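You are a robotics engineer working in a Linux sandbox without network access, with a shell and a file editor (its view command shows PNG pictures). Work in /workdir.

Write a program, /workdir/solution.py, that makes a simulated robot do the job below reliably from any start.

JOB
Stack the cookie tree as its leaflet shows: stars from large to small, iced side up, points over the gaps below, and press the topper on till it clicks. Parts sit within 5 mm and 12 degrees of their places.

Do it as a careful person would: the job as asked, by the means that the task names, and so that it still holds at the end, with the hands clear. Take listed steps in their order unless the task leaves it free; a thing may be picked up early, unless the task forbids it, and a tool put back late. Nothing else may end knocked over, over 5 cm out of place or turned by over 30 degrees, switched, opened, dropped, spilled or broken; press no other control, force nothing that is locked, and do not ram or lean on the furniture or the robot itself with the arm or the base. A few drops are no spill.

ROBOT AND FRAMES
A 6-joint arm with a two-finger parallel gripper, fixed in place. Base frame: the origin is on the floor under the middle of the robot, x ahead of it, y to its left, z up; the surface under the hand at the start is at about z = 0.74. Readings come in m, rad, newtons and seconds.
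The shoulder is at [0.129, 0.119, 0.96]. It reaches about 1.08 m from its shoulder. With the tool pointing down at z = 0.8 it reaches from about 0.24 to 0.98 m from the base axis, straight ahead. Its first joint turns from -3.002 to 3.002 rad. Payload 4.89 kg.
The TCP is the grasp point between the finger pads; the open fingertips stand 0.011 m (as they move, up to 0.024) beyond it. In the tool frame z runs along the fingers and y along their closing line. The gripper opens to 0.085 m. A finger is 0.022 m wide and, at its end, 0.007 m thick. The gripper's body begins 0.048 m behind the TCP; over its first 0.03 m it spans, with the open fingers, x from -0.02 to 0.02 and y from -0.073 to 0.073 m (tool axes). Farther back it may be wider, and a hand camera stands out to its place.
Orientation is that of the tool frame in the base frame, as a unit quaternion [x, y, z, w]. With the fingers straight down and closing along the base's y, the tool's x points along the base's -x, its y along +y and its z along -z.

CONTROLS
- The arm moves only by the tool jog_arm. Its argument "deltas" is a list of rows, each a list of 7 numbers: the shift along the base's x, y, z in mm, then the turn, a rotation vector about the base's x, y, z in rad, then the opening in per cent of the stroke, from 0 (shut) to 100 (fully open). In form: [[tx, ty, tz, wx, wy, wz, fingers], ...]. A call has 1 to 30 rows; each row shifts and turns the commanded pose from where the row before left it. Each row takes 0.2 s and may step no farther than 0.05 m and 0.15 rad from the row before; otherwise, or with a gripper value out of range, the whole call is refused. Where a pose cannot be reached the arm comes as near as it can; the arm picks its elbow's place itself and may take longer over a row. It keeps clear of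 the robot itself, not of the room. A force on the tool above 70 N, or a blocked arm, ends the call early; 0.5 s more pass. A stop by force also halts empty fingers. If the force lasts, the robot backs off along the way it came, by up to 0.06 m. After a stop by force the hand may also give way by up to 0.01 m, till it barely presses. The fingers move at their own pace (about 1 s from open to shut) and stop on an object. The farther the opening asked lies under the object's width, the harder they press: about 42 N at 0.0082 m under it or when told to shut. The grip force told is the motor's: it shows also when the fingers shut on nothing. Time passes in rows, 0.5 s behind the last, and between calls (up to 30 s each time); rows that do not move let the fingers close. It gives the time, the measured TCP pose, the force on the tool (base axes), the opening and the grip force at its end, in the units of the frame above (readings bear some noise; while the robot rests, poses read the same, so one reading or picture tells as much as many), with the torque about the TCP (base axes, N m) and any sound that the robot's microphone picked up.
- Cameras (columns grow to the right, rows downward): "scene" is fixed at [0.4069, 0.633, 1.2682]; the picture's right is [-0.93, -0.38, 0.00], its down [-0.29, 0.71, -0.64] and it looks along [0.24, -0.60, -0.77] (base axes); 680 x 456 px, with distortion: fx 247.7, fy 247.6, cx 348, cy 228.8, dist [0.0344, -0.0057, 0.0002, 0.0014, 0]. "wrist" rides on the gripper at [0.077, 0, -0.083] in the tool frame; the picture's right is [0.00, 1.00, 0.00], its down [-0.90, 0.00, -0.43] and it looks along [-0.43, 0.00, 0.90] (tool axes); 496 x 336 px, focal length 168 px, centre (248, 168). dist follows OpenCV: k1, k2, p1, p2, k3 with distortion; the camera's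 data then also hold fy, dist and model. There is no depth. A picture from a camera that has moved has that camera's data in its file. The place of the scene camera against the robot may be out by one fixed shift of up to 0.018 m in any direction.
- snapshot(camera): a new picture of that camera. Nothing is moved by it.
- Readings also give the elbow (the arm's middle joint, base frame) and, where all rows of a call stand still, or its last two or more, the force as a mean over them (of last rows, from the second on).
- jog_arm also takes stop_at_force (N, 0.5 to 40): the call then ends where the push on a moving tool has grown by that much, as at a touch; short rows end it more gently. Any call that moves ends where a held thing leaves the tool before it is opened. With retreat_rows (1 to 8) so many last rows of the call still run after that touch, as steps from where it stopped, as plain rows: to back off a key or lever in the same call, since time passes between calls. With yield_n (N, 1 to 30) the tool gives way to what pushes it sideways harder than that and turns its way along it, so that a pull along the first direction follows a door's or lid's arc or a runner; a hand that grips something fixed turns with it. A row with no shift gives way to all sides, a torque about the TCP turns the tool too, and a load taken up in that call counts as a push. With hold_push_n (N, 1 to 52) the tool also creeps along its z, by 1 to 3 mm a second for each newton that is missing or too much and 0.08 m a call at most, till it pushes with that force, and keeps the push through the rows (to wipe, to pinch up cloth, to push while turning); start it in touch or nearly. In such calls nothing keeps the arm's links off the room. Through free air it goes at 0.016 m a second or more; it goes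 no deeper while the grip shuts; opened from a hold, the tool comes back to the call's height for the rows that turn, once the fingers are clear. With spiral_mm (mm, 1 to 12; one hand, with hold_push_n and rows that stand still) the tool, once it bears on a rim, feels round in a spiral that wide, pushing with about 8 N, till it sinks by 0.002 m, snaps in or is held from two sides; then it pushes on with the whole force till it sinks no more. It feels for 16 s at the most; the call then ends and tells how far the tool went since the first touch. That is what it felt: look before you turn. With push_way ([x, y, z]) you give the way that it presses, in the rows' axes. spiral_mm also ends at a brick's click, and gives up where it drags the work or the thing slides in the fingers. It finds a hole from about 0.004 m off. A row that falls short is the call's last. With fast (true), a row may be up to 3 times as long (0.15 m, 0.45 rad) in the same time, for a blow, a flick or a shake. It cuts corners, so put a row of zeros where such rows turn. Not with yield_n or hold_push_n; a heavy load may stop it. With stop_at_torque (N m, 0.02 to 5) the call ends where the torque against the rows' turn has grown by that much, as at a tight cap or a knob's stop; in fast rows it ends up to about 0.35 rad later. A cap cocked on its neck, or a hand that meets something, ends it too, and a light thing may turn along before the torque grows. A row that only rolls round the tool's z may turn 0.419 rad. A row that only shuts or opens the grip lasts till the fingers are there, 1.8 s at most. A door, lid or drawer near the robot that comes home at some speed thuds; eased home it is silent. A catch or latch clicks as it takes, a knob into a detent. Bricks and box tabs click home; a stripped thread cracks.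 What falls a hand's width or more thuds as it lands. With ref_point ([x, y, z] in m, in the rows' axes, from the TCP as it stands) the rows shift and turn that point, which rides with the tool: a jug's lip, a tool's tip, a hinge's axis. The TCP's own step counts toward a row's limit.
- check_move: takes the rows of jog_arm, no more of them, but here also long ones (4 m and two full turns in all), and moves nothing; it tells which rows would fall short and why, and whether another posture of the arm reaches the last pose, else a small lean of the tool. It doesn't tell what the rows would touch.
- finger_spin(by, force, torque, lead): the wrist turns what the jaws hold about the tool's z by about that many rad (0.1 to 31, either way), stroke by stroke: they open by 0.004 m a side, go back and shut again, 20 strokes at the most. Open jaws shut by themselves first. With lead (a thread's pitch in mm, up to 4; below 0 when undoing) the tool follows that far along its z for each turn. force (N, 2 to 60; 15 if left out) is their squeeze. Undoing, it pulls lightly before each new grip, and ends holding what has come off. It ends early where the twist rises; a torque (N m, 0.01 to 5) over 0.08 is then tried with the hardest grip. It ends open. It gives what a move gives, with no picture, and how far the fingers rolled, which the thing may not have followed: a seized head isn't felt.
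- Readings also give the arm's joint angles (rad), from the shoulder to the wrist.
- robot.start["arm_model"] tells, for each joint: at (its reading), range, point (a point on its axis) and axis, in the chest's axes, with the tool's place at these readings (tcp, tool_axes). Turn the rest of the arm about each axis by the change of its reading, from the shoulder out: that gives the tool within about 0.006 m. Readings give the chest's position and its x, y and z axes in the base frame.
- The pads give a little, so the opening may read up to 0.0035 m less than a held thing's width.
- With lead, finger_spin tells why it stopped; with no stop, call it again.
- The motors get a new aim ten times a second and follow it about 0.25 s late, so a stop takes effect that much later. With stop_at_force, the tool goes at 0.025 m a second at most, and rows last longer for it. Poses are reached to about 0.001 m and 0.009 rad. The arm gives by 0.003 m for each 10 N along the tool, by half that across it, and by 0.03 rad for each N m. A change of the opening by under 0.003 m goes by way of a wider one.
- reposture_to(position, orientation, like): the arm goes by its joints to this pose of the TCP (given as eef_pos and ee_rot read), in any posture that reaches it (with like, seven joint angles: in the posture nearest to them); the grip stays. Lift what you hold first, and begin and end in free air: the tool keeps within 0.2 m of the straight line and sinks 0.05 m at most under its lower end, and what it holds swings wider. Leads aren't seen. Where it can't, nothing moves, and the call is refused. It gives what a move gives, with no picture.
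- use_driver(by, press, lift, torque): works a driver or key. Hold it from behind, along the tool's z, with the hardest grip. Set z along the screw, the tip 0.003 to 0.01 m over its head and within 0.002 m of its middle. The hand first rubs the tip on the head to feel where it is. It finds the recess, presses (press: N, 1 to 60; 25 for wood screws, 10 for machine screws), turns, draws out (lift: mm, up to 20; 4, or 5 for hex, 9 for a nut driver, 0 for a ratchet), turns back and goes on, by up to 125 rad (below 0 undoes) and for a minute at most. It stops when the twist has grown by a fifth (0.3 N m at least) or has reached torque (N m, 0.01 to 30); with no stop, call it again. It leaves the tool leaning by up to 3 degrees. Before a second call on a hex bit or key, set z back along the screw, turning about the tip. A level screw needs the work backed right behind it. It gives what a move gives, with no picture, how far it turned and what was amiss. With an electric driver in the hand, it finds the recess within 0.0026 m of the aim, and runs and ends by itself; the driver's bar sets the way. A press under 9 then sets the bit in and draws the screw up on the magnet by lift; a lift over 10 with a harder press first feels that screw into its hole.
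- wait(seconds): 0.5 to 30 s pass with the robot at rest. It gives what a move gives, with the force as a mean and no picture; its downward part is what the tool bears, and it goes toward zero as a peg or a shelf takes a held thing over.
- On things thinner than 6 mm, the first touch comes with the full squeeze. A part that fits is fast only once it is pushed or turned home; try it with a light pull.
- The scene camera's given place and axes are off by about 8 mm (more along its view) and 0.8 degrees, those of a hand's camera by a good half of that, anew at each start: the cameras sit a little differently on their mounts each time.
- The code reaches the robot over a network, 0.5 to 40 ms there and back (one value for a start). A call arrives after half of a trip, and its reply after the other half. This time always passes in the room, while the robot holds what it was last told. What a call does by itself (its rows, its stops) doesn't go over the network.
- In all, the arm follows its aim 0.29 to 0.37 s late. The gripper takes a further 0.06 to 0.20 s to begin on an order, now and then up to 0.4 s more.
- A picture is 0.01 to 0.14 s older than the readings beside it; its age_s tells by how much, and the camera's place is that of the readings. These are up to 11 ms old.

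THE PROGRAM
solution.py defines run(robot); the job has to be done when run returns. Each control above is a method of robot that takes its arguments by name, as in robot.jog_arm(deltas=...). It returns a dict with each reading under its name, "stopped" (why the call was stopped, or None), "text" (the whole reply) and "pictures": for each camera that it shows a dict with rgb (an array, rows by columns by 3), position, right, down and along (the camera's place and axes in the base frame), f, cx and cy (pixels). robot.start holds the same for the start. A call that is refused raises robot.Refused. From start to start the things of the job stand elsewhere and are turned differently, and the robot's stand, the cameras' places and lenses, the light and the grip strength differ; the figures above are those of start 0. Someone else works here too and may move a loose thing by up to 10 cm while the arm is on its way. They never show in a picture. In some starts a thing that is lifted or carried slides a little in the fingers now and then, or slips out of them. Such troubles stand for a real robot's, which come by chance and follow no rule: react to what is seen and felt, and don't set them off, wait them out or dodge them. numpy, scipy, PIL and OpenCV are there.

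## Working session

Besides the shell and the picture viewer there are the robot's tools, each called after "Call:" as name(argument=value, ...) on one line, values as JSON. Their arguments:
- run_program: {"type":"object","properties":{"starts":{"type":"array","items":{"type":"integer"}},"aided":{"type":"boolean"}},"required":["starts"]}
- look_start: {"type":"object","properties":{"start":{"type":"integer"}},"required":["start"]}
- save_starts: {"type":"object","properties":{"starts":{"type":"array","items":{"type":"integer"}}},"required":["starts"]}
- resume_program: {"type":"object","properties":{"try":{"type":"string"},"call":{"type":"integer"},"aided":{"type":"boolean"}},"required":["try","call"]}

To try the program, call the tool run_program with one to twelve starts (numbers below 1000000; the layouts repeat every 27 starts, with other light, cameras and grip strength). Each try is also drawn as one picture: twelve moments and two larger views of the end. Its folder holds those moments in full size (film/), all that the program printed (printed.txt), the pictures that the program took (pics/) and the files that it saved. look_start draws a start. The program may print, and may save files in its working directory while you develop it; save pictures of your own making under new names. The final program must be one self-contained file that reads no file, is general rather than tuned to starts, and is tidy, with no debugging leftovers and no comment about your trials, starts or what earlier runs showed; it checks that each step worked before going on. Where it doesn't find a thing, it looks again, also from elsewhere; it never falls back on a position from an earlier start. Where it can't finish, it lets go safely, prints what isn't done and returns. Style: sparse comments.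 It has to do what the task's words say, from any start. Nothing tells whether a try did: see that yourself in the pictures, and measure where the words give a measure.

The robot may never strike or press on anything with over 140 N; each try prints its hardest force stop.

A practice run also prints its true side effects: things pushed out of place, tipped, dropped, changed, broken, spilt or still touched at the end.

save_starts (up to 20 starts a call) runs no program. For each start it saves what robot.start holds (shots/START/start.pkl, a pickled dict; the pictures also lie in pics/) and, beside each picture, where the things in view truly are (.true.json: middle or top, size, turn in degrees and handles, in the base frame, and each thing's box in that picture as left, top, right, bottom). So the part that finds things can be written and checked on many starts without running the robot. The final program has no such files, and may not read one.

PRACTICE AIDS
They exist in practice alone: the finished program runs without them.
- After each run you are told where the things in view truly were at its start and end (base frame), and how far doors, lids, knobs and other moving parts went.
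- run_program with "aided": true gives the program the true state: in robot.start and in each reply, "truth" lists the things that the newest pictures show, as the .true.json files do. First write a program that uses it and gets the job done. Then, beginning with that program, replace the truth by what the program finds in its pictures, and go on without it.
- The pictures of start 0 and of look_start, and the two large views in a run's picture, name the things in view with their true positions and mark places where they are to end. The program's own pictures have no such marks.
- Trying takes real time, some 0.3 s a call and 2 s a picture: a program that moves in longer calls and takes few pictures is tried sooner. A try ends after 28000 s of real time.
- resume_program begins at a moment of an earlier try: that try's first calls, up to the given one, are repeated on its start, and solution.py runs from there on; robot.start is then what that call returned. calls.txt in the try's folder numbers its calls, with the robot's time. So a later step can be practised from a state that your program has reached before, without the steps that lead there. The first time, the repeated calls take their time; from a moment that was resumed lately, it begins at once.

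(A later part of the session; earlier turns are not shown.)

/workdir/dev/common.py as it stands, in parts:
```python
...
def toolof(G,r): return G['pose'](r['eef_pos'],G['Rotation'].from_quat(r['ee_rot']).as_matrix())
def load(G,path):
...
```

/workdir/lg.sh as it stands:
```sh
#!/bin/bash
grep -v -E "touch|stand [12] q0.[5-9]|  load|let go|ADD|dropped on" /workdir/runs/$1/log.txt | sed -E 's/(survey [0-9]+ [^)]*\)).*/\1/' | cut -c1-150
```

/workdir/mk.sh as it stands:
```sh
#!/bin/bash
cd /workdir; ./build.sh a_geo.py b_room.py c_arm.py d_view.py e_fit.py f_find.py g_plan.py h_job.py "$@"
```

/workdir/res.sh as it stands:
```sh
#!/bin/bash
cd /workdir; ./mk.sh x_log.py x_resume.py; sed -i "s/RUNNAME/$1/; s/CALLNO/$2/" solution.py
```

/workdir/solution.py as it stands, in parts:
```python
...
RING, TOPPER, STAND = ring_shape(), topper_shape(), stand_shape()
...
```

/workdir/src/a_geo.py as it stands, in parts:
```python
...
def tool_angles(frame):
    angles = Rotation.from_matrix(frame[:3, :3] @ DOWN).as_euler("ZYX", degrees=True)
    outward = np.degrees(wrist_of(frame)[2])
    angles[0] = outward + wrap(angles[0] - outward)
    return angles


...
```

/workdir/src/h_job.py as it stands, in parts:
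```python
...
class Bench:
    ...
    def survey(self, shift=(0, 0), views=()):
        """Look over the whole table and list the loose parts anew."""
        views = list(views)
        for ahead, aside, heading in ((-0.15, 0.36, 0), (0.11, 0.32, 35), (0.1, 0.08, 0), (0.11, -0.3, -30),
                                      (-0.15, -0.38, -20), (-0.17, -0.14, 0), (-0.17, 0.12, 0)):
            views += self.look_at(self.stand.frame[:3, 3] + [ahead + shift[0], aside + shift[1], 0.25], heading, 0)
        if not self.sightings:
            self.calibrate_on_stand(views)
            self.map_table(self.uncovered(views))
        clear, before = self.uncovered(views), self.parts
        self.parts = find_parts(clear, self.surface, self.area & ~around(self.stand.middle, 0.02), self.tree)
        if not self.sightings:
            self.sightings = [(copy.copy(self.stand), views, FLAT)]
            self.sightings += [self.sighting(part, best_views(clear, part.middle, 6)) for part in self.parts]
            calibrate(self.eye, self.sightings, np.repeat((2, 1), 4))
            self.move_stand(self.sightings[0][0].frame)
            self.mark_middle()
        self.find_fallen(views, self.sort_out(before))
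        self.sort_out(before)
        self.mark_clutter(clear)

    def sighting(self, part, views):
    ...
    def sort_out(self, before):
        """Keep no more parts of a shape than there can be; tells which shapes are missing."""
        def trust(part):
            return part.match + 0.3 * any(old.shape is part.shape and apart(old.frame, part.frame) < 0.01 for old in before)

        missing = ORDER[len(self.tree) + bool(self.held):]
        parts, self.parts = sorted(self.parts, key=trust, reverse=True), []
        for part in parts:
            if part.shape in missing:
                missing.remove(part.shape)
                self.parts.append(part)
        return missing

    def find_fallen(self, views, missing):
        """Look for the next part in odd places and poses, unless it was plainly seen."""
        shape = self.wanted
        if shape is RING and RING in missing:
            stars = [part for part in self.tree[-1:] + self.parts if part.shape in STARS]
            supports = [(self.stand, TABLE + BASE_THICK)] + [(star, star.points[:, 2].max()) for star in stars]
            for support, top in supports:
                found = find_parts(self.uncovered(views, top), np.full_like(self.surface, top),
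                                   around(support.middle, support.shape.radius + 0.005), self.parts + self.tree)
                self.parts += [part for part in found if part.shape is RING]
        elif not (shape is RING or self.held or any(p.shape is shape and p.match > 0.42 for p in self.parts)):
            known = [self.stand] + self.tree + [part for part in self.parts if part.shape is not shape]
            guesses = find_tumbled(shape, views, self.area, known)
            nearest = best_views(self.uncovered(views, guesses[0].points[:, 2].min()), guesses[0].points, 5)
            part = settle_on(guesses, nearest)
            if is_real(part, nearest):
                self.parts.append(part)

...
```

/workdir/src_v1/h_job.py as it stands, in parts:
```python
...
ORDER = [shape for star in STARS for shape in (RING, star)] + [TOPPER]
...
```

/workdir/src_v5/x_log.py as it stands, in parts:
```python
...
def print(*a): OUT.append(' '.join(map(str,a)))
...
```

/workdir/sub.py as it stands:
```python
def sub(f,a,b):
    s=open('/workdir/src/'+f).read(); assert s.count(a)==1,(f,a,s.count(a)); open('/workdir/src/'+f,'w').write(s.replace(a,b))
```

```bash
cd /workdir; python - <<'E'
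from sub import sub
sub('h_job.py','''        self.find_fallen(views, self.sort_out(before))
        self.sort_out(before)
''','''        self.sort_out(before)
        self.find_fallen(views)
        self.sort_out(before)
''')
sub('h_job.py','''        """Keep no more parts of a shape than there can be; tells which shapes are missing."""
''','''        """Keep no more parts of a shape than there can be."""
''')
sub('h_job.py','''        missing = ORDER[len(self.tree) + bool(self.held):]
''','''        missing = self.loose_shapes()
''')
sub('h_job.py','''                self.parts.append(part)
        return missing

    def find_fallen(self, views, missing):
        """Look for the next part in odd places and poses, unless it was plainly seen."""
        shape = self.wanted
        if shape is RING and RING in missing:
''','''                self.parts.append(part)

    def loose_shapes(self):
        return ORDER[len(self.tree) + bool(self.held):]

    def find_fallen(self, views):
        """Look for rings and for the next part in odd places and poses, unless they were plainly seen."""
        shape = self.wanted
        if sum(part.shape is RING and part.match > 0.72 for part in self.parts) < self.loose_shapes().count(RING):
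''')
sub('h_job.py','''        elif not (shape is RING or self.held or any(''','''        if not (shape is RING or self.held or any(''')
E
sed -n '/def survey/,/def sighting/p;/def sort_out/,/def map_table/p' src/h_job.py; ./lg.sh 031_start68 | sed -n '/^\[14[5-9][0-9] /,/^\[1565/p' | cut -c1-120 | tail -12; ./res.sh 031_start68 1573; sed -i 's/^    s.lost=st\[.lost.\];/    s.turn=76.; s.lost=st["lost"];/' solution.py
```

```text
    def survey(self, shift=(0, 0), views=()):
        """Look over the whole table and list the loose parts anew."""
        views = list(views)
        for ahead, aside, heading in ((-0.15, 0.36, 0), (0.11, 0.32, 35), (0.1, 0.08, 0), (0.11, -0.3, -30),
                                      (-0.15, -0.38, -20), (-0.17, -0.14, 0), (-0.17, 0.12, 0)):
            views += self.look_at(self.stand.frame[:3, 3] + [ahead + shift[0], aside + shift[1], 0.25], heading, 0)
        if not self.sightings:
            self.calibrate_on_stand(views)
            self.map_table(self.uncovered(views))
        clear, before = self.uncovered(views), self.parts
        self.parts = find_parts(clear, self.surface, self.area & ~around(self.stand.middle, 0.02), self.tree)
        if not self.sightings:
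            self.sightings = [(copy.copy(self.stand), views, FLAT)]
            self.sightings += [self.sighting(part, best_views(clear, part.middle, 6)) for part in self.parts]
            calibrate(self.eye, self.sightings, np.repeat((2, 1), 4))
            self.move_stand(self.sightings[0][0].frame)
            self.mark_middle()
        self.sort_out(before)
        self.find_fallen(views)
        self.sort_out(before)
        self.mark_clutter(clear)

    def sighting(self, part, views):
    def sort_out(self, before):
        """Keep no more parts of a shape than there can be."""
        def trust(part):
            return part.match + 0.3 * any(old.shape is part.shape and apart(old.frame, part.frame) < 0.01 for old in before)

        missing = self.loose_shapes()
        parts, self.parts = sorted(self.parts, key=trust, reverse=True), []
        for part in parts:
            if part.shape in missing:
                missing.remove(part.shape)
                self.parts.append(part)

    def loose_shapes(self):
        return ORDER[len(self.tree) + bool(self.held):]

    def find_fallen(self, views):
        """Look for rings and for the next part in odd places and poses, unless they were plainly seen."""
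        shape = self.wanted
        if sum(part.shape is RING and part.match > 0.72 for part in self.parts) < self.loose_shapes().count(RING):
            stars = [part for part in self.tree[-1:] + self.parts if part.shape in STARS]
            supports = [(self.stand, TABLE + BASE_THICK)] + [(star, star.points[:, 2].max()) for star in stars]
            for support, top in supports:
                found = find_parts(self.uncovered(views, top), np.full_like(self.surface, top),
                                   around(support.middle, support.shape.radius + 0.005), self.parts + self.tree)
                self.parts += [part for part in found if part.shape is RING]
        if not (shape is RING or self.held or any(p.shape is shape and p.match > 0.42 for p in self.parts)):
            known = [self.stand] + self.tree + [part for part in self.parts if part.shape is not shape]
            guesses = find_tumbled(shape, views, self.area, known)
            nearest = best_views(self.uncovered(views, guesses[0].points[:, 2].min()), guesses[0].points, 5)
            part = settle_on(guesses, nearest)
            if is_real(part, nearest):
                self.parts.append(part)

    def map_table(self, views):
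[1495 2890s]   tree surplus 0 turn 76 0(-1) -4(-6) 0(0) 0(0) 1(0) 0(0) 1(0) 0(?)
Trying again: the topper is not where it was.
[1503 2914s]   tree surplus 0 turn 76 0(-1) -4(-6) 0(0) 1(0) 1(0) -1(0) 1(0) 0(?)
Trying again: the topper is not where it was.
[1511 2935s]   tree surplus 0 turn 76 0(-1) -4(-6) 1(0) 3(0) 2(0) 0(0) 1(0) 0(?)
Trying again: the topper is not where it was.
[1520 2957s]   tree surplus 0 turn 76 0(-1) -4(-6) 0(0) 4(0) 1(0) 0(0) 1(0) 0(?)
[1534 2979s] survey 1 topper(0.880,0.084,0.7774 l140 q0.68)
[1538 2992s]   PUSH? topper(0.880,0.085,0.7781 l141 q0.73)
Trying again: the topper had to be pushed clear.
[1551 3026s]   inspect False 2 topper(0.683,0.143,0.9438 l0 q0.14) q0.14 dyaw -2.6 dz -1.2
[1565 3049s] survey 1 topper(0.932,0.041,0.7471 l74 q0.51)
```

Call:
resume_program(try="031_start68", call=1573, aided=true)

```text
start 68: the program ran to its end; ended at 3777 s after 322 calls; force stops 0; side effects: none; picture: runs/035_start68/film.png
truly, at the start (base frame, m): tree stand middle [0.682, 0.143, 0.849], turned -176.0 degrees; fondant ring middle [0.579, 0.577, 0.745], turned 160.0 degrees; star cookie middle [0.882, 0.498, 0.754], turned 72.0 degrees; fondant ring middle [0.765, 0.327, 0.753], turned -98.0 degrees; star cookie middle [0.851, -0.162, 0.754], turned 118.0 degrees; fondant ring middle [0.462, 0.212, 0.745], turned 135.0 degrees; star cookie middle [0.844, 0.029, 0.754], turned -154.0 degrees; fondant ring middle [0.628, 0.02, 0.753], turned -36.0 degrees; star cookie middle [0.725, 0.41, 0.754], turned 50.0 degrees; fondant ring middle [0.559, 0.088, 0.745], turned -6.0 degrees; star cookie middle [0.724, -0.293, 0.746], turned -107.0 degrees; fondant ring middle [0.871, -0.28, 0.745], turned 170.0 degrees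; star cookie middle [0.826, 0.154, 0.746], turned 27.0 degrees; fondant ring middle [0.731, -0.06, 0.753], turned -103.0 degrees; star cookie middle [0.461, 0.415, 0.746], turned 129.0 degrees; fondant ring middle [0.536, -0.058, 0.745], turned -128.0 degrees
truly, at the end (base frame, m): tree stand middle [0.682, 0.143, 0.849], turned -176.0 degrees; star cookie middle [0.682, 0.143, 0.779], turned 15.0 degrees; star cookie middle [0.683, 0.143, 0.802], turned 160.0 degrees; star cookie middle [0.683, 0.143, 0.824], turned -164.0 degrees; star cookie middle [0.683, 0.143, 0.847], turned 46.0 degrees; star cookie middle [0.683, 0.142, 0.87], turned -104.0 degrees; fondant ring middle [0.683, 0.143, 0.927], turned -164.0 degrees; star cookie middle [0.683, 0.143, 0.893], turned -134.0 degrees; star cookie middle [0.683, 0.143, 0.916], turned 76.0 degrees; star cookie middle [0.682, 0.143, 0.939], turned 46.0 degrees; sugar topper middle [0.922, 0.169, 0.749], turned 166.0 degrees; cookie tree leaflet middle [1.032, 0.161, 0.873], turned -89.0 degrees; pastry board middle [0.76, 0.377, 0.744], turned -90.0 degrees; pastry board middle [0.755, -0.105, 0.744], turned -90.0 degrees
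Trying again: the topper had to be pushed clear.
Trying again: the topper had to be pushed clear.
Trying again: the topper had to be pushed clear.
Trying again: the topper had to be pushed clear.
Not done: no topper was found within reach. Not on the tree: topper.
[321 3777s] END 16 cpu 68
```

```bash
cd /workdir; grep -v -E "inspect|stand [12]|tree surplus|ADD" runs/035_start68/log.txt | cut -c1-130 | head -40; cat > dev/t70.py <<'E'
from t37 import *
import t37; globals().update(vars(t37))
D,eye=load(G,'/workdir/runs/035_start68/D.pkl')
for n,k,o in D['log']:
    if set(k)-{'deltas'}: print(n,[a for a in k if a!='deltas'][0],len(k['deltas']),np.round(o['eef_pos'],3),tool_angles(toolof(G,o)).round(),o['contact_force'],bool(o['stopped']))
print([(q['n'],x['centre'],x['tilt']) for q in D['pics'][::14] for x in q['truth'] if 'leaflet' in x['name']])
E
OMP_NUM_THREADS=1 python dev/t70.py | cut -c1-400
```

```text
[14 3094s] survey 1 topper(0.894,0.039,0.7760 l145 q0.61)
[18 3108s]   PUSH? topper(0.892,0.039,0.7755 l144 q0.61)
Trying again: the topper had to be pushed clear.
[44 3158s] survey 1 topper(0.886,0.071,0.7560 l103 q0.60)
[52 3178s]   PUSH? topper(0.889,0.075,0.7555 l101 q0.72)
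Trying again: the topper had to be pushed clear.
[80 3242s] survey 1 topper(0.906,0.103,0.7565 l104 q0.64)
[88 3262s]   PUSH? topper(0.909,0.105,0.7575 l104 q0.64)
   [93] ['stopped in row 13: touch'] F[-0.7, -0.1, 2.0] w0.0051 z0.7718
Trying again: the topper had to be pushed clear.
[116 3323s] survey 1 topper(0.906,0.110,0.7570 l105 q0.57)
[124 3343s]   PUSH? topper(0.908,0.110,0.7611 l110 q0.64)
   [129] ['stopped in row 16: touch'] F[-0.3, -0.4, 2.3] w0.0063 z0.7737
Trying again: the topper had to be pushed clear.
[152 3404s] survey 1 topper(0.912,0.124,0.7523 l97 q0.58)
[160 3425s]   PUSH? topper(0.913,0.125,0.7556 l101 q0.72)
   [164] ['stopped in row 20: touch'] F[-0.1, -0.4, -0.2] w0.0053 z0.7716
Trying again: the topper had to be pushed clear.
[186 3475s] survey 1 topper(0.921,0.150,0.7566 l105 q0.57)
[194 3496s]   PUSH? topper(0.924,0.151,0.7543 l96 q0.68)
   [199] ['stopped in row 19: touch'] F[-0.6, 0.4, 2.0] w0.0065 z0.7727
Trying again: the topper had to be pushed clear.
[222 3558s] survey 1 topper(0.924,0.177,0.7537 l97 q0.60)
[230 3578s]   PUSH? topper(0.926,0.177,0.7535 l96 q0.65)
   [235] ['stopped in row 15: touch'] F[0.1, 0.0, 1.6] w0.0055 z0.7726
Trying again: the topper had to be pushed clear.
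[258 3640s] survey 1 topper(0.920,0.189,0.7581 l105 q0.56)
[280 3683s] survey 1 topper(0.924,0.190,0.7548 l102 q0.55)
[298 3720s] survey 1 topper(0.923,0.189,0.7557 l104 q0.58)
[316 3757s] survey 1 topper(0.924,0.188,0.7529 l98 q0.60)
Not done: no topper was found within reach. Not on the tree: topper.
[321 3777s] END 16 cpu 68
21 stop_at_force 6 [0.898 0.01  0.795] [75. -0. -0.] [-0.3, -0.6, 0.1] False
22 stop_at_force 17 [0.911 0.058 0.794] [75. -0. -0.] [-0.1, -0.3, 0.4] False
56 stop_at_force 6 [0.916 0.021 0.772] [-150.   25.    0.] [-1.0, -0.2, 1.7] False
57 stop_at_force 17 [0.891 0.064 0.772] [-150.   25.    0.] [-0.9, -0.1, 1.1] False
92 stop_at_force 6 [0.916 0.034 0.771] [-135.   25.   -0.] [-0.6, 0.7, 0.1] False
93 stop_at_force 27 [0.909 0.058 0.772] [-135.   25.   -0.] [-0.7, -0.1, 2.0] True
128 stop_at_force 6 [0.917 0.04  0.772] [-135.   25.    0.] [-0.6, 0.5, 0.1] False
129 stop_at_force 27 [0.907 0.077 0.774] [-135.   25.    0.] [-0.3, -0.4, 2.3] True
163 stop_at_force 6 [0.915 0.051 0.771] [ 45. -40.   0.] [0.2, -1.0, -0.9] False
164 stop_at_force 27 [0.901 0.102 0.772] [ 45. -40.   0.] [-0.1, -0.4, -0.2] True
198 stop_at_force 6 [0.912 0.077 0.772] [-120.   25.    0.] [0.5, 0.1, -0.8] False
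199 stop_at_force 27 [0.912 0.126 0.773] [-120.   25.    0.] [-0.6, 0.4, 2.0] True
234 stop_at_force 6 [0.916 0.103 0.772] [-120.   25.   -0.] [0.3, -0.4, 0.5] False
235 stop_at_force 27 [0.915 0.137 0.773] [-120.   25.   -0.] [0.1, 0.0, 1.6] True
[]
```

```bash
cd /workdir; ls; cat mk.sh; wc -l src/*.py; ls runs | tail -5
```

```text
__pycache__
build.sh
dev
dry.sh
exp_head.py
kin_test.py
lg.sh
lib0.py
mk.sh
pics
res.sh
runs
shots
solution.py
src
src_v1
src_v2
src_v3
src_v4
src_v5
start0
sub.py
surveys
#!/bin/bash
cd /workdir; ./build.sh a_geo.py b_room.py c_arm.py d_view.py e_fit.py f_find.py g_plan.py h_job.py "$@"
   284 src/a_geo.py
   129 src/b_room.py
    75 src/c_arm.py
    91 src/d_view.py
   132 src/e_fit.py
   335 src/f_find.py
   151 src/g_plan.py
   677 src/h_job.py
    40 src/x_collect.py
    18 src/x_drop.py
    30 src/x_exp1.py
     5 src/x_force.py
    94 src/x_log.py
    16 src/x_resume.py
     2 src/x_survey.py
  2079 total
031_start71
032_start70
033_start66
034_start66
035_start68
```

```bash
cd /workdir; cat src/h_job.py | sed -n 1,340p
```

```text
# ---------------------------------------------------------------- the table

class Bench:
    """Keeps track of what is where, by looking with the wrist camera."""

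    def __init__(self, robot):
        self.robot, self.arm = robot, Arm(robot)
        self.eye = Eye(robot.start["pictures"]["wrist"], self.arm.tool)
        self.surface = np.full(GRID.shape[:2], TABLE, np.float32)
        self.ground = self.surface + 0.05
        self.leaflet = self.area = self.astray = self.stand = self.held = None
        self.parts, self.tree, self.sightings = [], [], []

    @property
    def wanted(self):
        return ORDER[len(self.tree)]

    def space(self, apart_from=None):
        return Space(self.ground, [part for part in self.parts + self.tree if part is not apart_from], self.stand)

    def go(self, *goals, opening=None):
        """Go to the first of these poses to which there is a free way."""
        arm, space = self.arm, self.space()
        opening = arm.opening if opening is None else opening
        if opening < arm.opening:
            arm.grip(opening)
        arm.target = pose(arm.tool[:3, 3], arm.target[:3, :3])
        for goal in goals:
            way = space.route(arm.target, goal, arm.width, self.held)
            if way:
                arm.follow(way + [goal])
                if opening > arm.opening:
                    arm.grip(opening)
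                return
        raise NoWay("there is no free way for the hand")

    def look(self):
        picture = self.robot.snapshot(camera="wrist")["pictures"]["wrist"]
        load = self.held and Thing(self.held.shape, self.arm.tool @ self.held.frame)
        return View(self.eye, picture, self.arm.width, load)

    def look_at(self, point, heading, tilt):
        """A picture from about this side with the fingertips over the point, in a list."""
        changes = itertools.product(range(-60, 61, 20), (-15, 0, 15, 30), (0, 0.03, 0.06, 0.1), (0, 0.04, 0.1))
        changes = sorted(changes, key=lambda c: abs(c[0]) + abs(c[1]) + 700 * c[2] + 900 * c[3])
        goals = np.array([pose(point - back * level(heading + turn) + rise * UP, aim(heading + turn, tilt + lean))
                          for turn, lean, back, rise in changes])
        free = self.space().free(goals, self.arm.width if self.held else STROKE, self.held, 0.006, 0.006)
        try:
            self.go(*goals[free][:4], opening=None if self.held else STROKE)
        except NoWay:
            return []
        return [self.look()]

    def look_over(self, part, heading):
        return self.look_at(np.append(part.middle[:2], part.points[:, 2].max() + 0.05), heading, 15)

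    def uncovered(self, views, height=TABLE):
        """The views without the rod and the tree, as far as it stands over this height."""
        over = [part for part in self.tree if part.middle[2] > height]
        return [view.without([self.stand, *over]) for view in views]

    def move_stand(self, frame):
        shift = frame[:3, 3] - (self.stand.frame[:3, 3] if self.stand else 0)
        self.stand = Thing(STAND, pose(frame[:3, 3]))
        for part in self.tree:
            part.frame = shifted(part.frame, shift)

    def find_stand(self):
        for x, y, heading in ((0.55, 0.15, 0), (0.5, -0.15, 0), (0.45, 0.4, 0), (0.7, 0.15, 30)):
            self.go(pose((x, y, 1.1), aim(heading, 0)), opening=None if self.held else STROKE)
            stand = find_stand([self.look().without([])], self.bare_stand())
            if stand:
                return self.move_stand(stand.frame)
        raise GiveUp("the stand was not found")

    def bare_stand(self):
        return stand_shape(sum(part.shape.height for part in self.tree))

    def fit_stand(self, views):
        return fit_around(Thing(self.bare_stand(), self.stand.frame), [view.without(self.tree[1::2]) for view in views])

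    def confirm_stand(self, views):
        stand = self.fit_stand(views)
        if stand.match < 0.42:
            raise Setback("the stand is not where it was")
        self.move_stand(stand.frame)

    def calibrate_on_stand(self, views):
        top = self.stand.frame[:3, 3] + (ROD_TOP + 0.04) * UP
        for turn, tilt in ((-60, 25), (0, 35), (0, 0), (60, 20)):
            views += self.look_at(top - 0.02 * level(bearing(top) + turn), bearing(top) + turn, tilt)
        self.stand = fit_around(self.stand, views)
        calibrate(self.eye, [(self.stand, views, FLAT)], np.repeat((12, 8, 5, 3, 2, 1), 4))
        edges, matches = equations(self.stand, views, 1)[2].T
        if matches[edges > 100].min(initial=1) < 0.2:
            self.eye.seat = np.eye(4)
            raise Setback("the stand was moved")
        self.eye.keen = np.clip(matches[-4:].mean() / 0.58, 0.55, 1)

    def survey(self, shift=(0, 0), views=()):
        """Look over the whole table and list the loose parts anew."""
        views = list(views)
        for ahead, aside, heading in ((-0.15, 0.36, 0), (0.11, 0.32, 35), (0.1, 0.08, 0), (0.11, -0.3, -30),
                                      (-0.15, -0.38, -20), (-0.17, -0.14, 0), (-0.17, 0.12, 0)):
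            views += self.look_at(self.stand.frame[:3, 3] + [ahead + shift[0], aside + shift[1], 0.25], heading, 0)
        if not self.sightings:
            self.calibrate_on_stand(views)
            self.map_table(self.uncovered(views))
        clear, before = self.uncovered(views), self.parts
        self.parts = find_parts(clear, self.surface, self.area & ~around(self.stand.middle, 0.02), self.tree)
        if not self.sightings:
            self.sightings = [(copy.copy(self.stand), views, FLAT)]
            self.sightings += [self.sighting(part, best_views(clear, part.middle, 6)) for part in self.parts]
            calibrate(self.eye, self.sightings, np.repeat((2, 1), 4))
            self.move_stand(self.sightings[0][0].frame)
            self.mark_middle()
        self.sort_out(before)
        self.find_fallen(views)
        self.sort_out(before)
        self.mark_clutter(clear)

    def sighting(self, part, views):
        """The part, laid level if it lies flat on the table, with these views and its slack in them."""
        spot = np.append(part.frame[:2, 3], self.surface[cell_of(part.middle)])
        if lean_of(part.frame) < 3 and abs(part.frame[2, 3] - spot[2]) < 0.0035:
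            level_part = Thing(part.shape, pose(spot, spin("z", yaw_of(part.frame))))
            return fit(level_part, views, FLAT, (3, 2, 1)), views, FLAT
        return copy.copy(part), views, FREE

    def sort_out(self, before):
        """Keep no more parts of a shape than there can be."""
        def trust(part):
            return part.match + 0.3 * any(old.shape is part.shape and apart(old.frame, part.frame) < 0.01 for old in before)

        missing = self.loose_shapes()
        parts, self.parts = sorted(self.parts, key=trust, reverse=True), []
        for part in parts:
            if part.shape in missing:
                missing.remove(part.shape)
                self.parts.append(part)

    def loose_shapes(self):
        return ORDER[len(self.tree) + bool(self.held):]

    def find_fallen(self, views):
        """Look for rings and for the next part in odd places and poses, unless they were plainly seen."""
        shape = self.wanted
        if sum(part.shape is RING and part.match > 0.72 for part in self.parts) < self.loose_shapes().count(RING):
            stars = [part for part in self.tree[-1:] + self.parts if part.shape in STARS]
            supports = [(self.stand, TABLE + BASE_THICK)] + [(star, star.points[:, 2].max()) for star in stars]
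            for support, top in supports:
                found = find_parts(self.uncovered(views, top), np.full_like(self.surface, top),
                                   around(support.middle, support.shape.radius + 0.005), self.parts + self.tree)
                self.parts += [part for part in found if part.shape is RING]
        if not (shape is RING or self.held or any(p.shape is shape and p.match > 0.42 for p in self.parts)):
            known = [self.stand] + self.tree + [part for part in self.parts if part.shape is not shape]
            guesses = find_tumbled(shape, views, self.area, known)
            nearest = best_views(self.uncovered(views, guesses[0].points[:, 2].min()), guesses[0].points, 5)
            part = settle_on(guesses, nearest)
            if is_real(part, nearest):
                self.parts.append(part)

    def map_table(self, views):
        self.surface = find_surface(views)
        self.leaflet = find_leaflet(views, self.stand)
        ahead, aside = (GRID - self.stand.frame[:2, 3]).transpose(2, 0, 1)
        self.area = (self.leaflet <= TABLE) & (GRID[..., 0] > 0.26) & (ahead < 0.45) & (np.abs(aside) < 0.62)

    def mark_middle(self):
        """How far each place is from what surely is table: all between the stand, the boards and the stars."""
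        borne = [thing.middle[:2] for thing in [self.stand] + self.parts if thing.shape not in (RING, TOPPER)]
        outside = np.ones(self.surface.shape, np.uint8)
        paint(outside, np.vstack([*borne, GRID[self.surface > TABLE]]), 0)
        self.astray = CELL * cv2.distanceTransform(outside, cv2.DIST_L2, 3)

    def mark_clutter(self, views):
        """Whatever else is coloured counts as an obstacle, and so do the outskirts of the table."""
        rgb, _ = chart(views, TABLE + 0.006, self.area)
        known = Space(self.surface, self.parts, self.stand).under(GRID, 0.016) > TABLE
        clutter = opened((np.abs(warmth(rgb)) > 0.13) & self.area & ~known, np.ones((2, 2), np.uint8))
        outskirts = np.clip(1.2 * (np.abs(GRID[..., 1] - self.stand.frame[1, 3]) - 0.58), 0, 0.25)
        layers = [self.surface, self.leaflet, TABLE + 0.018 * clutter, TABLE + outskirts]
        self.ground = np.max(layers, axis=0).astype(np.float32)

    def confirm(self, part, views):
        """Refine a part from close by and look for newcomers around it; tells if it is still there."""
        clear = self.uncovered(views, part.points[:, 2].min())
        guesses = [part]
        if part.shape is TOPPER:
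            guesses += topper_guesses(np.append(part.middle[:2], part.points[:, 2].min()))
        seen = settle_on(guesses, clear)
        if seen.shape in STARS:
            seen = size_and_side(seen, clear)
        there = is_real(seen, clear, 0.05)
        if there:
            seen, _, slack = self.sighting(seen, clear)
            if len(views) > 1 and len(self.sightings) < 24 and seen.match > 0.55:
                self.sightings.append((seen, clear, slack))
                calibrate(self.eye, self.sightings, (1, 1))
            part.shape, part.frame, part.match = seen.shape, seen.frame, seen.match
        else:
            self.parts.remove(part)
        near = self.area & around(part.middle, 0.11 if there else 0.2)
        for new in find_parts(self.uncovered(views), self.surface, near, self.parts + self.tree):
            self.parts = [old for old in self.parts if old.shape is RING or old.shape is not new.shape or old is part]
            self.parts.append(new)
        return there


# ---------------------------------------------------------------- the job

GIVE = 1.2


def name_of(shape):
    return f"{2000 * shape.radius:.0f} mm star" if shape in STARS else shape.kind


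class Builder(Bench):
    def __init__(self, robot):
        super().__init__(robot)
        self.grip = self.way_out = self.covered = None
        self.failed_picks, self.tries, self.misses, self.surplus = [], 0, 0, 0
        self.lost, self.unchecked = True, False
        self.turn = 90.0

    def seats(self, shape):
        """The frames in which the next part may sit on the tree."""
        height = BASE_THICK + sum(part.shape.height for part in self.tree)
        if shape is RING:
            yaws = range(0, 360, 15)
        elif shape is TOPPER:
            yaws = self.turn + np.array([-90, 90])
        else:
            yaws = self.turn + 30 * STARS.index(shape) + np.arange(0, 360, 60)
        return [pose(self.stand.frame[:3, 3] + height * UP, spin("z", yaw)) for yaw in yaws]

    def plan(self, part):
        """The best Pick for a part; a direct one can take it onto the rod."""
        space, seats, mounts = self.space(part), self.seats(part.shape), {}
        picks = pick_options(space, part, self.failed_picks)
        if part.shape is RING and lean_of(part.frame) > 60:
            other = part.flipped()
            others = pick_options(space, other, self.failed_picks)
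            if others and (not picks or others[0].cost < picks[0].cost):
                part.frame, picks = other.frame, [pick._replace(part=part) for pick in others]

        def mountable(grip):
            key = grip if part.shape is TOPPER else grip.style
            if key not in mounts:
                mounts[key] = mount_pose(space, seats, grip) is not None
            return mounts[key]

        direct = (pick._replace(direct=True) for pick in picks if pick.grip.firm and mountable(pick.grip))
        others = (pick._replace(cost=pick.cost + 10) for pick in picks)
        return next((pick for options in (direct, others) for pick in itertools.islice(options, 6)
                     if space.route(self.arm.target, shifted(pick.tool, HOVER * UP), pick.opening)), None)

    def choose(self, shape):
        """The best Pick for a part of this shape; if there is none, look closer, then all over again.

        Rings near the stand go first, before the tree grows in their way.
        """
        def candidates():
            return [part for part in self.parts if part.shape is shape]

        def rank(pick):
            return np.searchsorted([BASE_RADIUS, 0.12], apart(pick.part.frame, self.stand.frame)), pick.cost

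        def picks():
            return sorted(filter(None, map(self.plan, candidates())), key=rank)

        for shift in (None, (0, 0), (-0.06, 0.06), (0.04, -0.08)):
            if shift:
                self.survey(shift)
            if found := picks():
                return found[0]
            for part in candidates():
                views = [view for turn in (-40, 40) for view in self.look_over(part, bearing(part.middle) + turn)]
                if self.confirm(part, views) and (found := picks()):
                    return found[0]
            for part in candidates() if self.tries < 7 else []:
                self.push_clear(part)
            if self.tree and shift and self.at_tree(shape):
                self.covered = shape
                raise Setback(f"the tree is in the way of the {name_of(shape)}")
        raise GiveUp(f"no {name_of(shape)} was found within reach")

    def at_tree(self, shape):
        return [part for part in self.parts if part.shape is shape and apart(part.frame, self.stand.frame) < 0.12]

    def push_clear(self, part):
        """Slide a part that is hemmed in out of its place, if need be with other loose parts ahead of it."""
        arm = self.arm
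        pushes = (push for others in (self.space(part), Space(self.ground, self.tree, self.stand))
                  for push in push_options(self.space(), others, part, self.astray))
        for start, shift, on_top in itertools.islice(pushes, 6):
            with contextlib.suppress(NoWay):
                self.go(shifted(start, HOVER * UP), opening=NARROW)
                self.way_out, self.lost = arm.target, True
                depth = part.points[:, 2].max() - part.middle[2] + 0.005
                barred = arm.lower(HOVER, 0.008, 6) or on_top and not arm.lower(depth, 0.002, 3)
                if not barred:
                    options = dict(hold_push_n=4, push_way=[0, 0, -1]) if on_top else dict(stop_at_force=6)
                    arm.send([arm.target] * 4 + list(line(arm.target, shifted(arm.target, shift), 0.004)), **options)
                    self.way_out = shifted(arm.target, HOVER * UP - 0.01 * unit(shift))
                raise Setback(f"the {name_of(part.shape)} had to be pushed clear")

    def fetch(self, shape):
        """Pick up a part of this shape; tells if the grip will do for the rod."""
        pick = self.choose(shape)
        part = pick.part
        views = self.look_over(part, other_side(pick.tool))
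        try:
            for _ in range(4):
                hover = shifted(pick.tool, HOVER * UP)
                roomy = self.space().free(hover, STROKE, None, 0.004, 0.002)[0]
                self.go(hover, opening=STROKE if roomy else pick.opening)
                views.append(self.look())
                if not self.confirm(part, views[-3:]) or part.shape is not shape:
                    raise Setback(f"the {name_of(shape)} is not where it was")
                better = self.plan(part)
                if better is None:
                    self.push_clear(part)
                    raise Setback(f"there is no room to grip the {name_of(shape)}")
                step, pick = difference(pick.tool, better.tool), better
                if np.linalg.norm(step[:3]) < 0.008 and np.linalg.norm(step[3:]) < 0.3:
                    break
            self.go(shifted(pick.tool, HOVER * UP), opening=pick.opening)
            self.take(pick)
        except Setback:
            self.failed_picks.append(pick.tool)
            raise
        self.parts.remove(part)
        self.back_out()
        return pick.direct
```

```bash
cd /workdir; cat src/h_job.py | sed -n 340,680p
```

```text
    def take(self, pick):
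        """Go straight down and close the fingers on the part."""
        arm, grip, shape = self.arm, pick.grip, pick.part.shape
        self.way_out = arm.target
        stopped = arm.lower(arm.target[2, 3] - pick.tool[2, 3] - 0.004, 0.01, 6)
        if not stopped:
            arm.settle(shifted(pick.tool, 0.004 * UP))
            stopped = arm.lower(0.004, 0.002, 6)
        if stopped and arm.tool[2, 3] > pick.tool[2, 3] + 0.002:
            raise Setback("the fingers met something on the way down")
        arm.grip(grip.width - 0.009)
        if not -0.0045 < arm.width - grip.width < 0.003:
            arm.grip(max(arm.width + 0.005, pick.opening))
            raise Setback(f"the fingers missed the {name_of(shape)}")
        self.held, self.grip = Thing(shape, inverse(grip.tool)), grip
        self.held.frame[[0, 2], 3] = (inverse(arm.tool) @ pick.part.frame)[[0, 2], 3]

    def back_out(self):
        if self.way_out is not None:
            self.arm.follow([self.way_out], 0.02)
            self.way_out = None

    def let_go(self):
        self.arm.grip(self.grip.width + 0.012)
        self.held = None

    def lower_to(self, height, **options):
        """Lower the held part till its lowest point is at this height or on something; tells how far it is off."""
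        def to_go():
            return carry(self.arm.tool @ self.held.frame, self.held.shape.points)[:, 2].min() - height

        for short, step, force in ((0.006, 0.005, 6), (0, 0.002, 4)):
            if to_go() > short and self.arm.lower(to_go() - short, step, force, **options):
                break
        return to_go()

    def free_spots(self, radius):
        """Places on the table with room all round, the handiest first."""
        even = cv2.erode(self.surface, disc(radius + 0.012)) == self.surface
        usable = even & self.area & (self.astray < 0.05) & ~around(self.stand.middle, 0.18)
        space = self.space()
        room = sum(space.under(GRID, radius + margin) == self.surface for margin in (0.01, 0.03, 0.05))
        reach = np.linalg.norm(GRID - SHOULDER[:2], axis=2)
        cost = (np.linalg.norm(GRID - self.arm.tool[:2, 3], axis=2) + 2 * np.abs(reach - 0.58)
                + 0.2 * (self.surface == TABLE))
        merit = usable * (room - cost / 2)
        return [(*GRID[cell], self.surface[cell]) for cell in peaks(merit, 0.1, 0.04, 30)]

    def set_aside(self):
        """Put the held part down upright, else leaning so that it topples upright, else as it lay."""
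        space, shape, grip = self.space(), self.held.shape, self.grip
        foot = pose((shape.points @ level(grip.heading)).max() * level(grip.heading), spin("z", grip.heading))
        leans = (0,) if shape is TOPPER else (0, 25, 45, 55, 63)
        ways = [(np.eye(4), foot @ pose(rotation=spin("y", lean)) @ inverse(foot)) for lean in leans]
        ways.append((inverse(grip.face),) * 2)
        rise = max(0, 0.001 - grip.low)
        for (resting, leaning), spot in itertools.product(ways, self.free_spots(shape.radius)):
            frames = np.array([pose(spot, spin("z", yaw)) for yaw in range(0, 360, 15)])
            tools = pose((rise + 0.002) * UP) @ frames @ leaning @ inverse(self.held.frame)
            free = tools[:, 2, 2] < -0.22
            free[free] = space.free(tools[free], grip.width + 0.012, margin=0.006)
            free[free] = space.free(pose(HOVER * UP) @ tools[free], self.arm.width, self.held, 0.01, 0.005)
            parts = [Thing(shape, frame @ resting) for frame in frames[free]]
            next_picks = [min((pick.cost for pick in pick_options(space, part, [])), default=9) for part in parts]
            for best in np.argsort(awkwardness(tools[free]) + next_picks)[:2]:
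                with contextlib.suppress(NoWay):
                    self.go(shifted(tools[free][best], HOVER * UP))
                    self.way_out = self.arm.target
                    self.lower_to(spot[2] + rise)
                    self.let_go()
                    self.parts.append(parts[best])
                    return self.back_out()
        raise GiveUp(f"there is no free spot for the {name_of(shape)}")

    def check_load(self, view):
        """Find out how far the part has sunk or hinged in the fingers."""
        load, pivot = view.load, self.grip.pivot
        if len(edges_of(load, view)[0]) < 10:
            return

        def moved(six):
            return load.frame @ pivot @ twist(six) @ inverse(pivot)

        slack, hinges = (HINGED, (0, 0.14, -0.14, -0.3)) if load.shape in STARS else (SINKING, (0,))
        guesses = [(0, 0, 0, 0, hinge, 0) for hinge in hinges] + [(0, 0, -0.005, 0, 0, 0)]
        seen = ranked(fit(Thing(load.shape, moved(six)), [view], slack, pivot=pivot) for six in guesses)[0]
        if seen.match < 0.25:
            raise Setback(f"the {name_of(load.shape)} has shifted in the fingers")
        change = difference(load.frame @ pivot, seen.frame @ pivot) * [0, 0, 1, 0, slack is HINGED, 1]
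        self.held.frame = inverse(self.arm.tool) @ moved(change)

    def mount(self):
        """Carry the held part over the rod and down to its seat."""
        arm, shape = self.arm, self.held.shape
        seat = mount_pose(self.space(), self.seats(shape), self.grip)
        if seat is None:
            raise Setback("there is no room for the hand at the tree")

        def tool_at(height):
            search = 0.001 * (self.misses > 1) * level(110 * self.misses)
            return pose(self.stand.frame[:3, 3] + search + height * UP, seat[:3, :3]) @ inverse(self.held.frame)

        self.go(tool_at(ROD_TOP + 0.025))
        view = self.look()
        stand = self.fit_stand([view])
        if self.tries or stand.match < 0.45 or apart(stand.frame, self.stand.frame) > 0.002:
            over_rod = self.stand.frame[:3, 3] + (ROD_TOP + 0.05 + shape.height / 2) * UP
            self.lost = True
            self.confirm_stand([view] + self.look_at(over_rod, other_side(arm.tool), 20))
            self.lost = False
            self.go(tool_at(ROD_TOP + 0.025))
            view = self.look()
        self.check_load(view)
        self.way_out = tool_at(ROD_TOP + 0.025)
        arm.follow([tool_at(ROD_TOP + 0.006)], 0.01)
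        arm.settle(tool_at(ROD_TOP + 0.006))
        if shape is TOPPER:
            self.press(seat[2, 3])
        else:
            self.thread(seat)
            if self.lower_to(seat[2, 3] - 0.0005, yield_n=GIVE) > 0.005:
                self.lost = True
                raise Setback(f"the {name_of(shape)} did not reach its seat")
        self.leave_rod()

    def thread(self, seat):
        """Get the part over the tip of the rod. A star that misses it hinges up without much force."""
        arm, shape = self.arm, self.held.shape
        barred = arm.lower(0.022, 0.001, 4, yield_n=GIVE)
        if shape in STARS and not barred:
            self.check_load(self.look())
        part = arm.tool @ self.held.frame
        if barred or part[2, 3] > TABLE + ROD_TOP - 0.009:
            self.misses += 1
            raise Setback(f"the {name_of(shape)} did not go onto the rod")
        if lean_of(part) > 4:
            arm.follow([pose(part[:3, 3], seat[:3, :3]) @ inverse(self.held.frame)])

    def press(self, height):
        arm = self.arm
        arm.clicked = False
        for force in (4, 4, 4, 8, 14, 20):
            to_go = (arm.tool @ self.held.frame)[2, 3] - height
            if force > 4 and to_go > 0.006:
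                break
            arm.lower(to_go + 0.001 + force / 3000, 0.001, force, yield_n=GIVE)
            if arm.clicked:
                return
        self.misses += 1
        raise Setback("the topper did not click")

    def leave_rod(self):
        self.let_go()
        self.way_out = shifted(self.arm.target, 0.02 * UP - 0.04 * self.arm.target[:3, 2])
        self.back_out()

    def find_on_rod(self, shape, views):
        """The next part as these views show it in its seat, or None."""
        seat = self.seats(shape)[0]
        yaws = {RING: [0], TOPPER: range(0, 180, 30)}.get(shape, range(0, 60, 10))
        rises = (0, 0.006) if shape is TOPPER else (0,)
        part = ranked(fit(Thing(shape, seat @ pose(rise * UP, spin("z", yaw))), views, ON_ROD)
                      for yaw in yaws for rise in rises)[0]
        near = np.linalg.norm((part.frame - seat)[:3, 3]) < 0.005 + rises[-1]
        shows = ring_shows(seat, views) if shape is RING else shape is TOPPER or icing(part, views)[0] >= 0
        return part if near and shows and part.match > 0.33 else None

    def look_at_seat(self, shape):
        seat = self.seats(shape)[0][:3, 3]
        headings = bearing(seat) + np.array([-30, 30])
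        return [view for heading in headings
                for view in self.look_at(seat - 0.05 * level(heading) + 0.07 * UP, heading, 20)]

    def accept(self, shape, views):
        """Count the next part as done if it is seen in its seat, after putting it right if need be."""
        part = self.find_on_rod(shape, views)
        if part is None:
            return False
        seat = min(self.seats(shape), key=lambda seat: np.linalg.norm(seat - part.frame))
        turn = wrap(yaw_of(seat) - yaw_of(part.frame))
        if shape is TOPPER and not self.arm.clicked:
            self.take_on_rod(shape, [pose((*seat[:2, 3], part.frame[2, 3]), spin("z", yaw_of(part.frame)))])
            self.press(seat[2, 3])
        elif shape in STARS and abs(turn) > 4.5:
            frames = [seat @ pose(0.0005 * UP, spin("z", angle)) for angle in np.linspace(-turn, 0, 10)]
            self.take_on_rod(shape, frames)
            self.arm.send(np.array(frames) @ inverse(self.held.frame))
        else:
            self.tree.append(Thing(shape, seat))
            self.failed_picks, self.tries, self.misses, self.surplus = [], 0, 0, 0
            self.unchecked |= shape is STARS[-1]
            return True
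        self.leave_rod()
        raise Setback(f"the {name_of(shape)} had to be put right")

    def take_on_rod(self, shape, frames):
        """Grip a part that sits on the rod in the first of these frames, with room to reach the last."""
        space, first = self.space(), frames[0]

        def rank(grip):
            tool = first @ grip.tool
            return not grip.firm, grip.cost + awkwardness([tool])[0] + repeats(tool, self.failed_picks)

        for grip in sorted((grip for grip in GRIPS[shape] if (first @ grip.tool)[2, 2] < -0.45), key=rank):
            if all(mount_pose(space, [frame], grip) is not None for frame in (first, frames[-1])):
                pick = Pick(0, Thing(shape, first), grip, first @ grip.tool, min(grip.width + 0.012, STROKE), True)
                self.go(shifted(pick.tool, (TABLE + ROD_TOP + 0.03 - first[2, 3]) * UP), opening=pick.opening)
                self.failed_picks.append(pick.tool)
                return self.take(pick)
        raise GiveUp(f"the {name_of(shape)} could not be put right on the rod")

    def take_off(self, part):
        """Lift a part off the rod."""
        self.lost = True
        self.take_on_rod(part.shape, [part.frame])
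        self.arm.send(line(self.arm.target, self.way_out, 0.006), yield_n=GIVE)
        self.back_out()
        self.lost = False

    def measured_tree(self, views):
        """The parts of the tree, with the stars turned as these views show them."""
        tree = list(self.tree)
        for k in reversed(range(1, len(tree), 2)):
            star, clear = tree[k], [view.without([self.stand] + tree[k + 1:]) for view in views]
            fits = [fit(Thing(star.shape, star.frame @ pose(rotation=spin("z", turn))), clear, TURNING, (3, 2, 1, 1))
                    for turn in range(0, 60, 10)]
            fits[0].match += 0.07
            tree[k] = Thing(star.shape, pose(star.frame[:3, 3], spin("z", yaw_of(ranked(fits)[0].frame))))
        return tree

    def check_tree(self):
        """Tells how many parts must come off to reach a star that is wrongly turned."""
        self.lost = True
        views = self.look_at_seat(self.wanted)
        self.confirm_stand(views)
        self.lost = self.unchecked = False
        tree = self.measured_tree(views)
        doubtful = [new.middle for new, old in zip(tree, self.tree)
                    if abs(wrap(yaw_of(new.frame) - yaw_of(old.frame), 60)) > 5]
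        if doubtful:
            for heading in bearing(doubtful[0]) + np.array([60, 15, -15, -60]):
                views += self.look_at(doubtful[0] - 0.07 * level(heading) + 0.07 * UP, heading, 15)
            tree = self.measured_tree(views)
        self.tree = tree
        turns = np.array([yaw_of(star.frame) - 30 * k - self.turn for k, star in enumerate(self.tree[1::2])])
        if abs(shift := wrap(turns[0], 60)) > 5:
            self.turn, turns = self.turn + shift, turns - shift
        wrong = np.maximum(np.abs(wrap(turns, 60)), np.abs(wrap(np.diff(turns, prepend=0), 60))) > 8
        return len(self.tree) - 2 * wrong.argmax() - 1 if wrong.any() else 0

    def take_stock(self):
        """Get to a known state with empty fingers, whatever happened before."""
        if self.held and not self.arm.holding():
            self.held, self.lost = None, True
        self.back_out()
        if self.lost:
            self.find_stand()
            shape, views = self.wanted, []
            if self.sightings and not self.held:
                self.unchecked = True
                views = self.look_at_seat(shape)
                self.confirm_stand(views)
            if not (views and self.accept(shape, views)):
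                self.survey(views=views)
            self.lost = False
        if self.held:
            self.set_aside()

    def uncover(self, shape):
        """Take the tree down, part by part, till a part of this shape at its foot can be picked up."""
        parts = self.at_tree(shape)
        if self.tree and parts and not any(map(self.plan, parts)):
            return self.take_off(self.tree.pop())
        self.covered, self.tries = None, 0
        self.fetch(shape)

    def add(self, shape):
        if self.fetch(shape):
            self.mount()
            self.lost = True
            self.lost = not self.accept(shape, [self.look()])

    def go_on(self):
        """Put the next part on the tree, or take one off that is in the way."""
        shape = self.wanted
        if len(self.tree) > 1 and self.unchecked and not self.surplus and (shape is TOPPER or not self.tries):
            self.surplus = self.check_tree()
        stuck = [part for part in self.parts if apart(part.frame, self.stand.frame) < 0.008]
        if stuck:
            self.parts.remove(stuck[0])
            self.take_off(stuck[0])
        elif self.surplus:
            self.surplus -= 1
            self.take_off(self.tree.pop())
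        elif self.covered:
            self.uncover(self.covered)
        else:
            self.add(shape)

    def build(self):
        for _ in range(150):
            done = len(self.tree)
            if done == len(ORDER):
                return
            if self.tries == 12:
                break
            try:
                self.take_stock()
                if len(self.tree) == done:
                    self.go_on()
            except Setback as why:
                print(f"Trying again: {why}.")
            self.tries += len(self.tree) == done
        raise GiveUp(f"the {name_of(self.wanted)} could not be put on")

    def withdraw(self):
        """Put down what is still held and take the hand away."""
        def empty_hand():
            if self.held:
                self.set_aside()

        def rise():
            self.go(pose(self.arm.tool[:3, 3] * [0.85, 1, 0] + 1.1 * UP, aim(bearing(self.arm.tool[:3, 3]), 0)))

        for step in (self.back_out, empty_hand, rise):
            with contextlib.suppress(Setback, GiveUp, self.robot.Refused):
                step()


def run(robot):
    builder = Builder(robot)
    try:
        builder.build()
    except (GiveUp, robot.Refused) as why:
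        left = ", ".join(name_of(shape) for shape in ORDER[len(builder.tree):])
        print(f"Not done: {why}. Not on the tree: {left}.")
    builder.withdraw()
```

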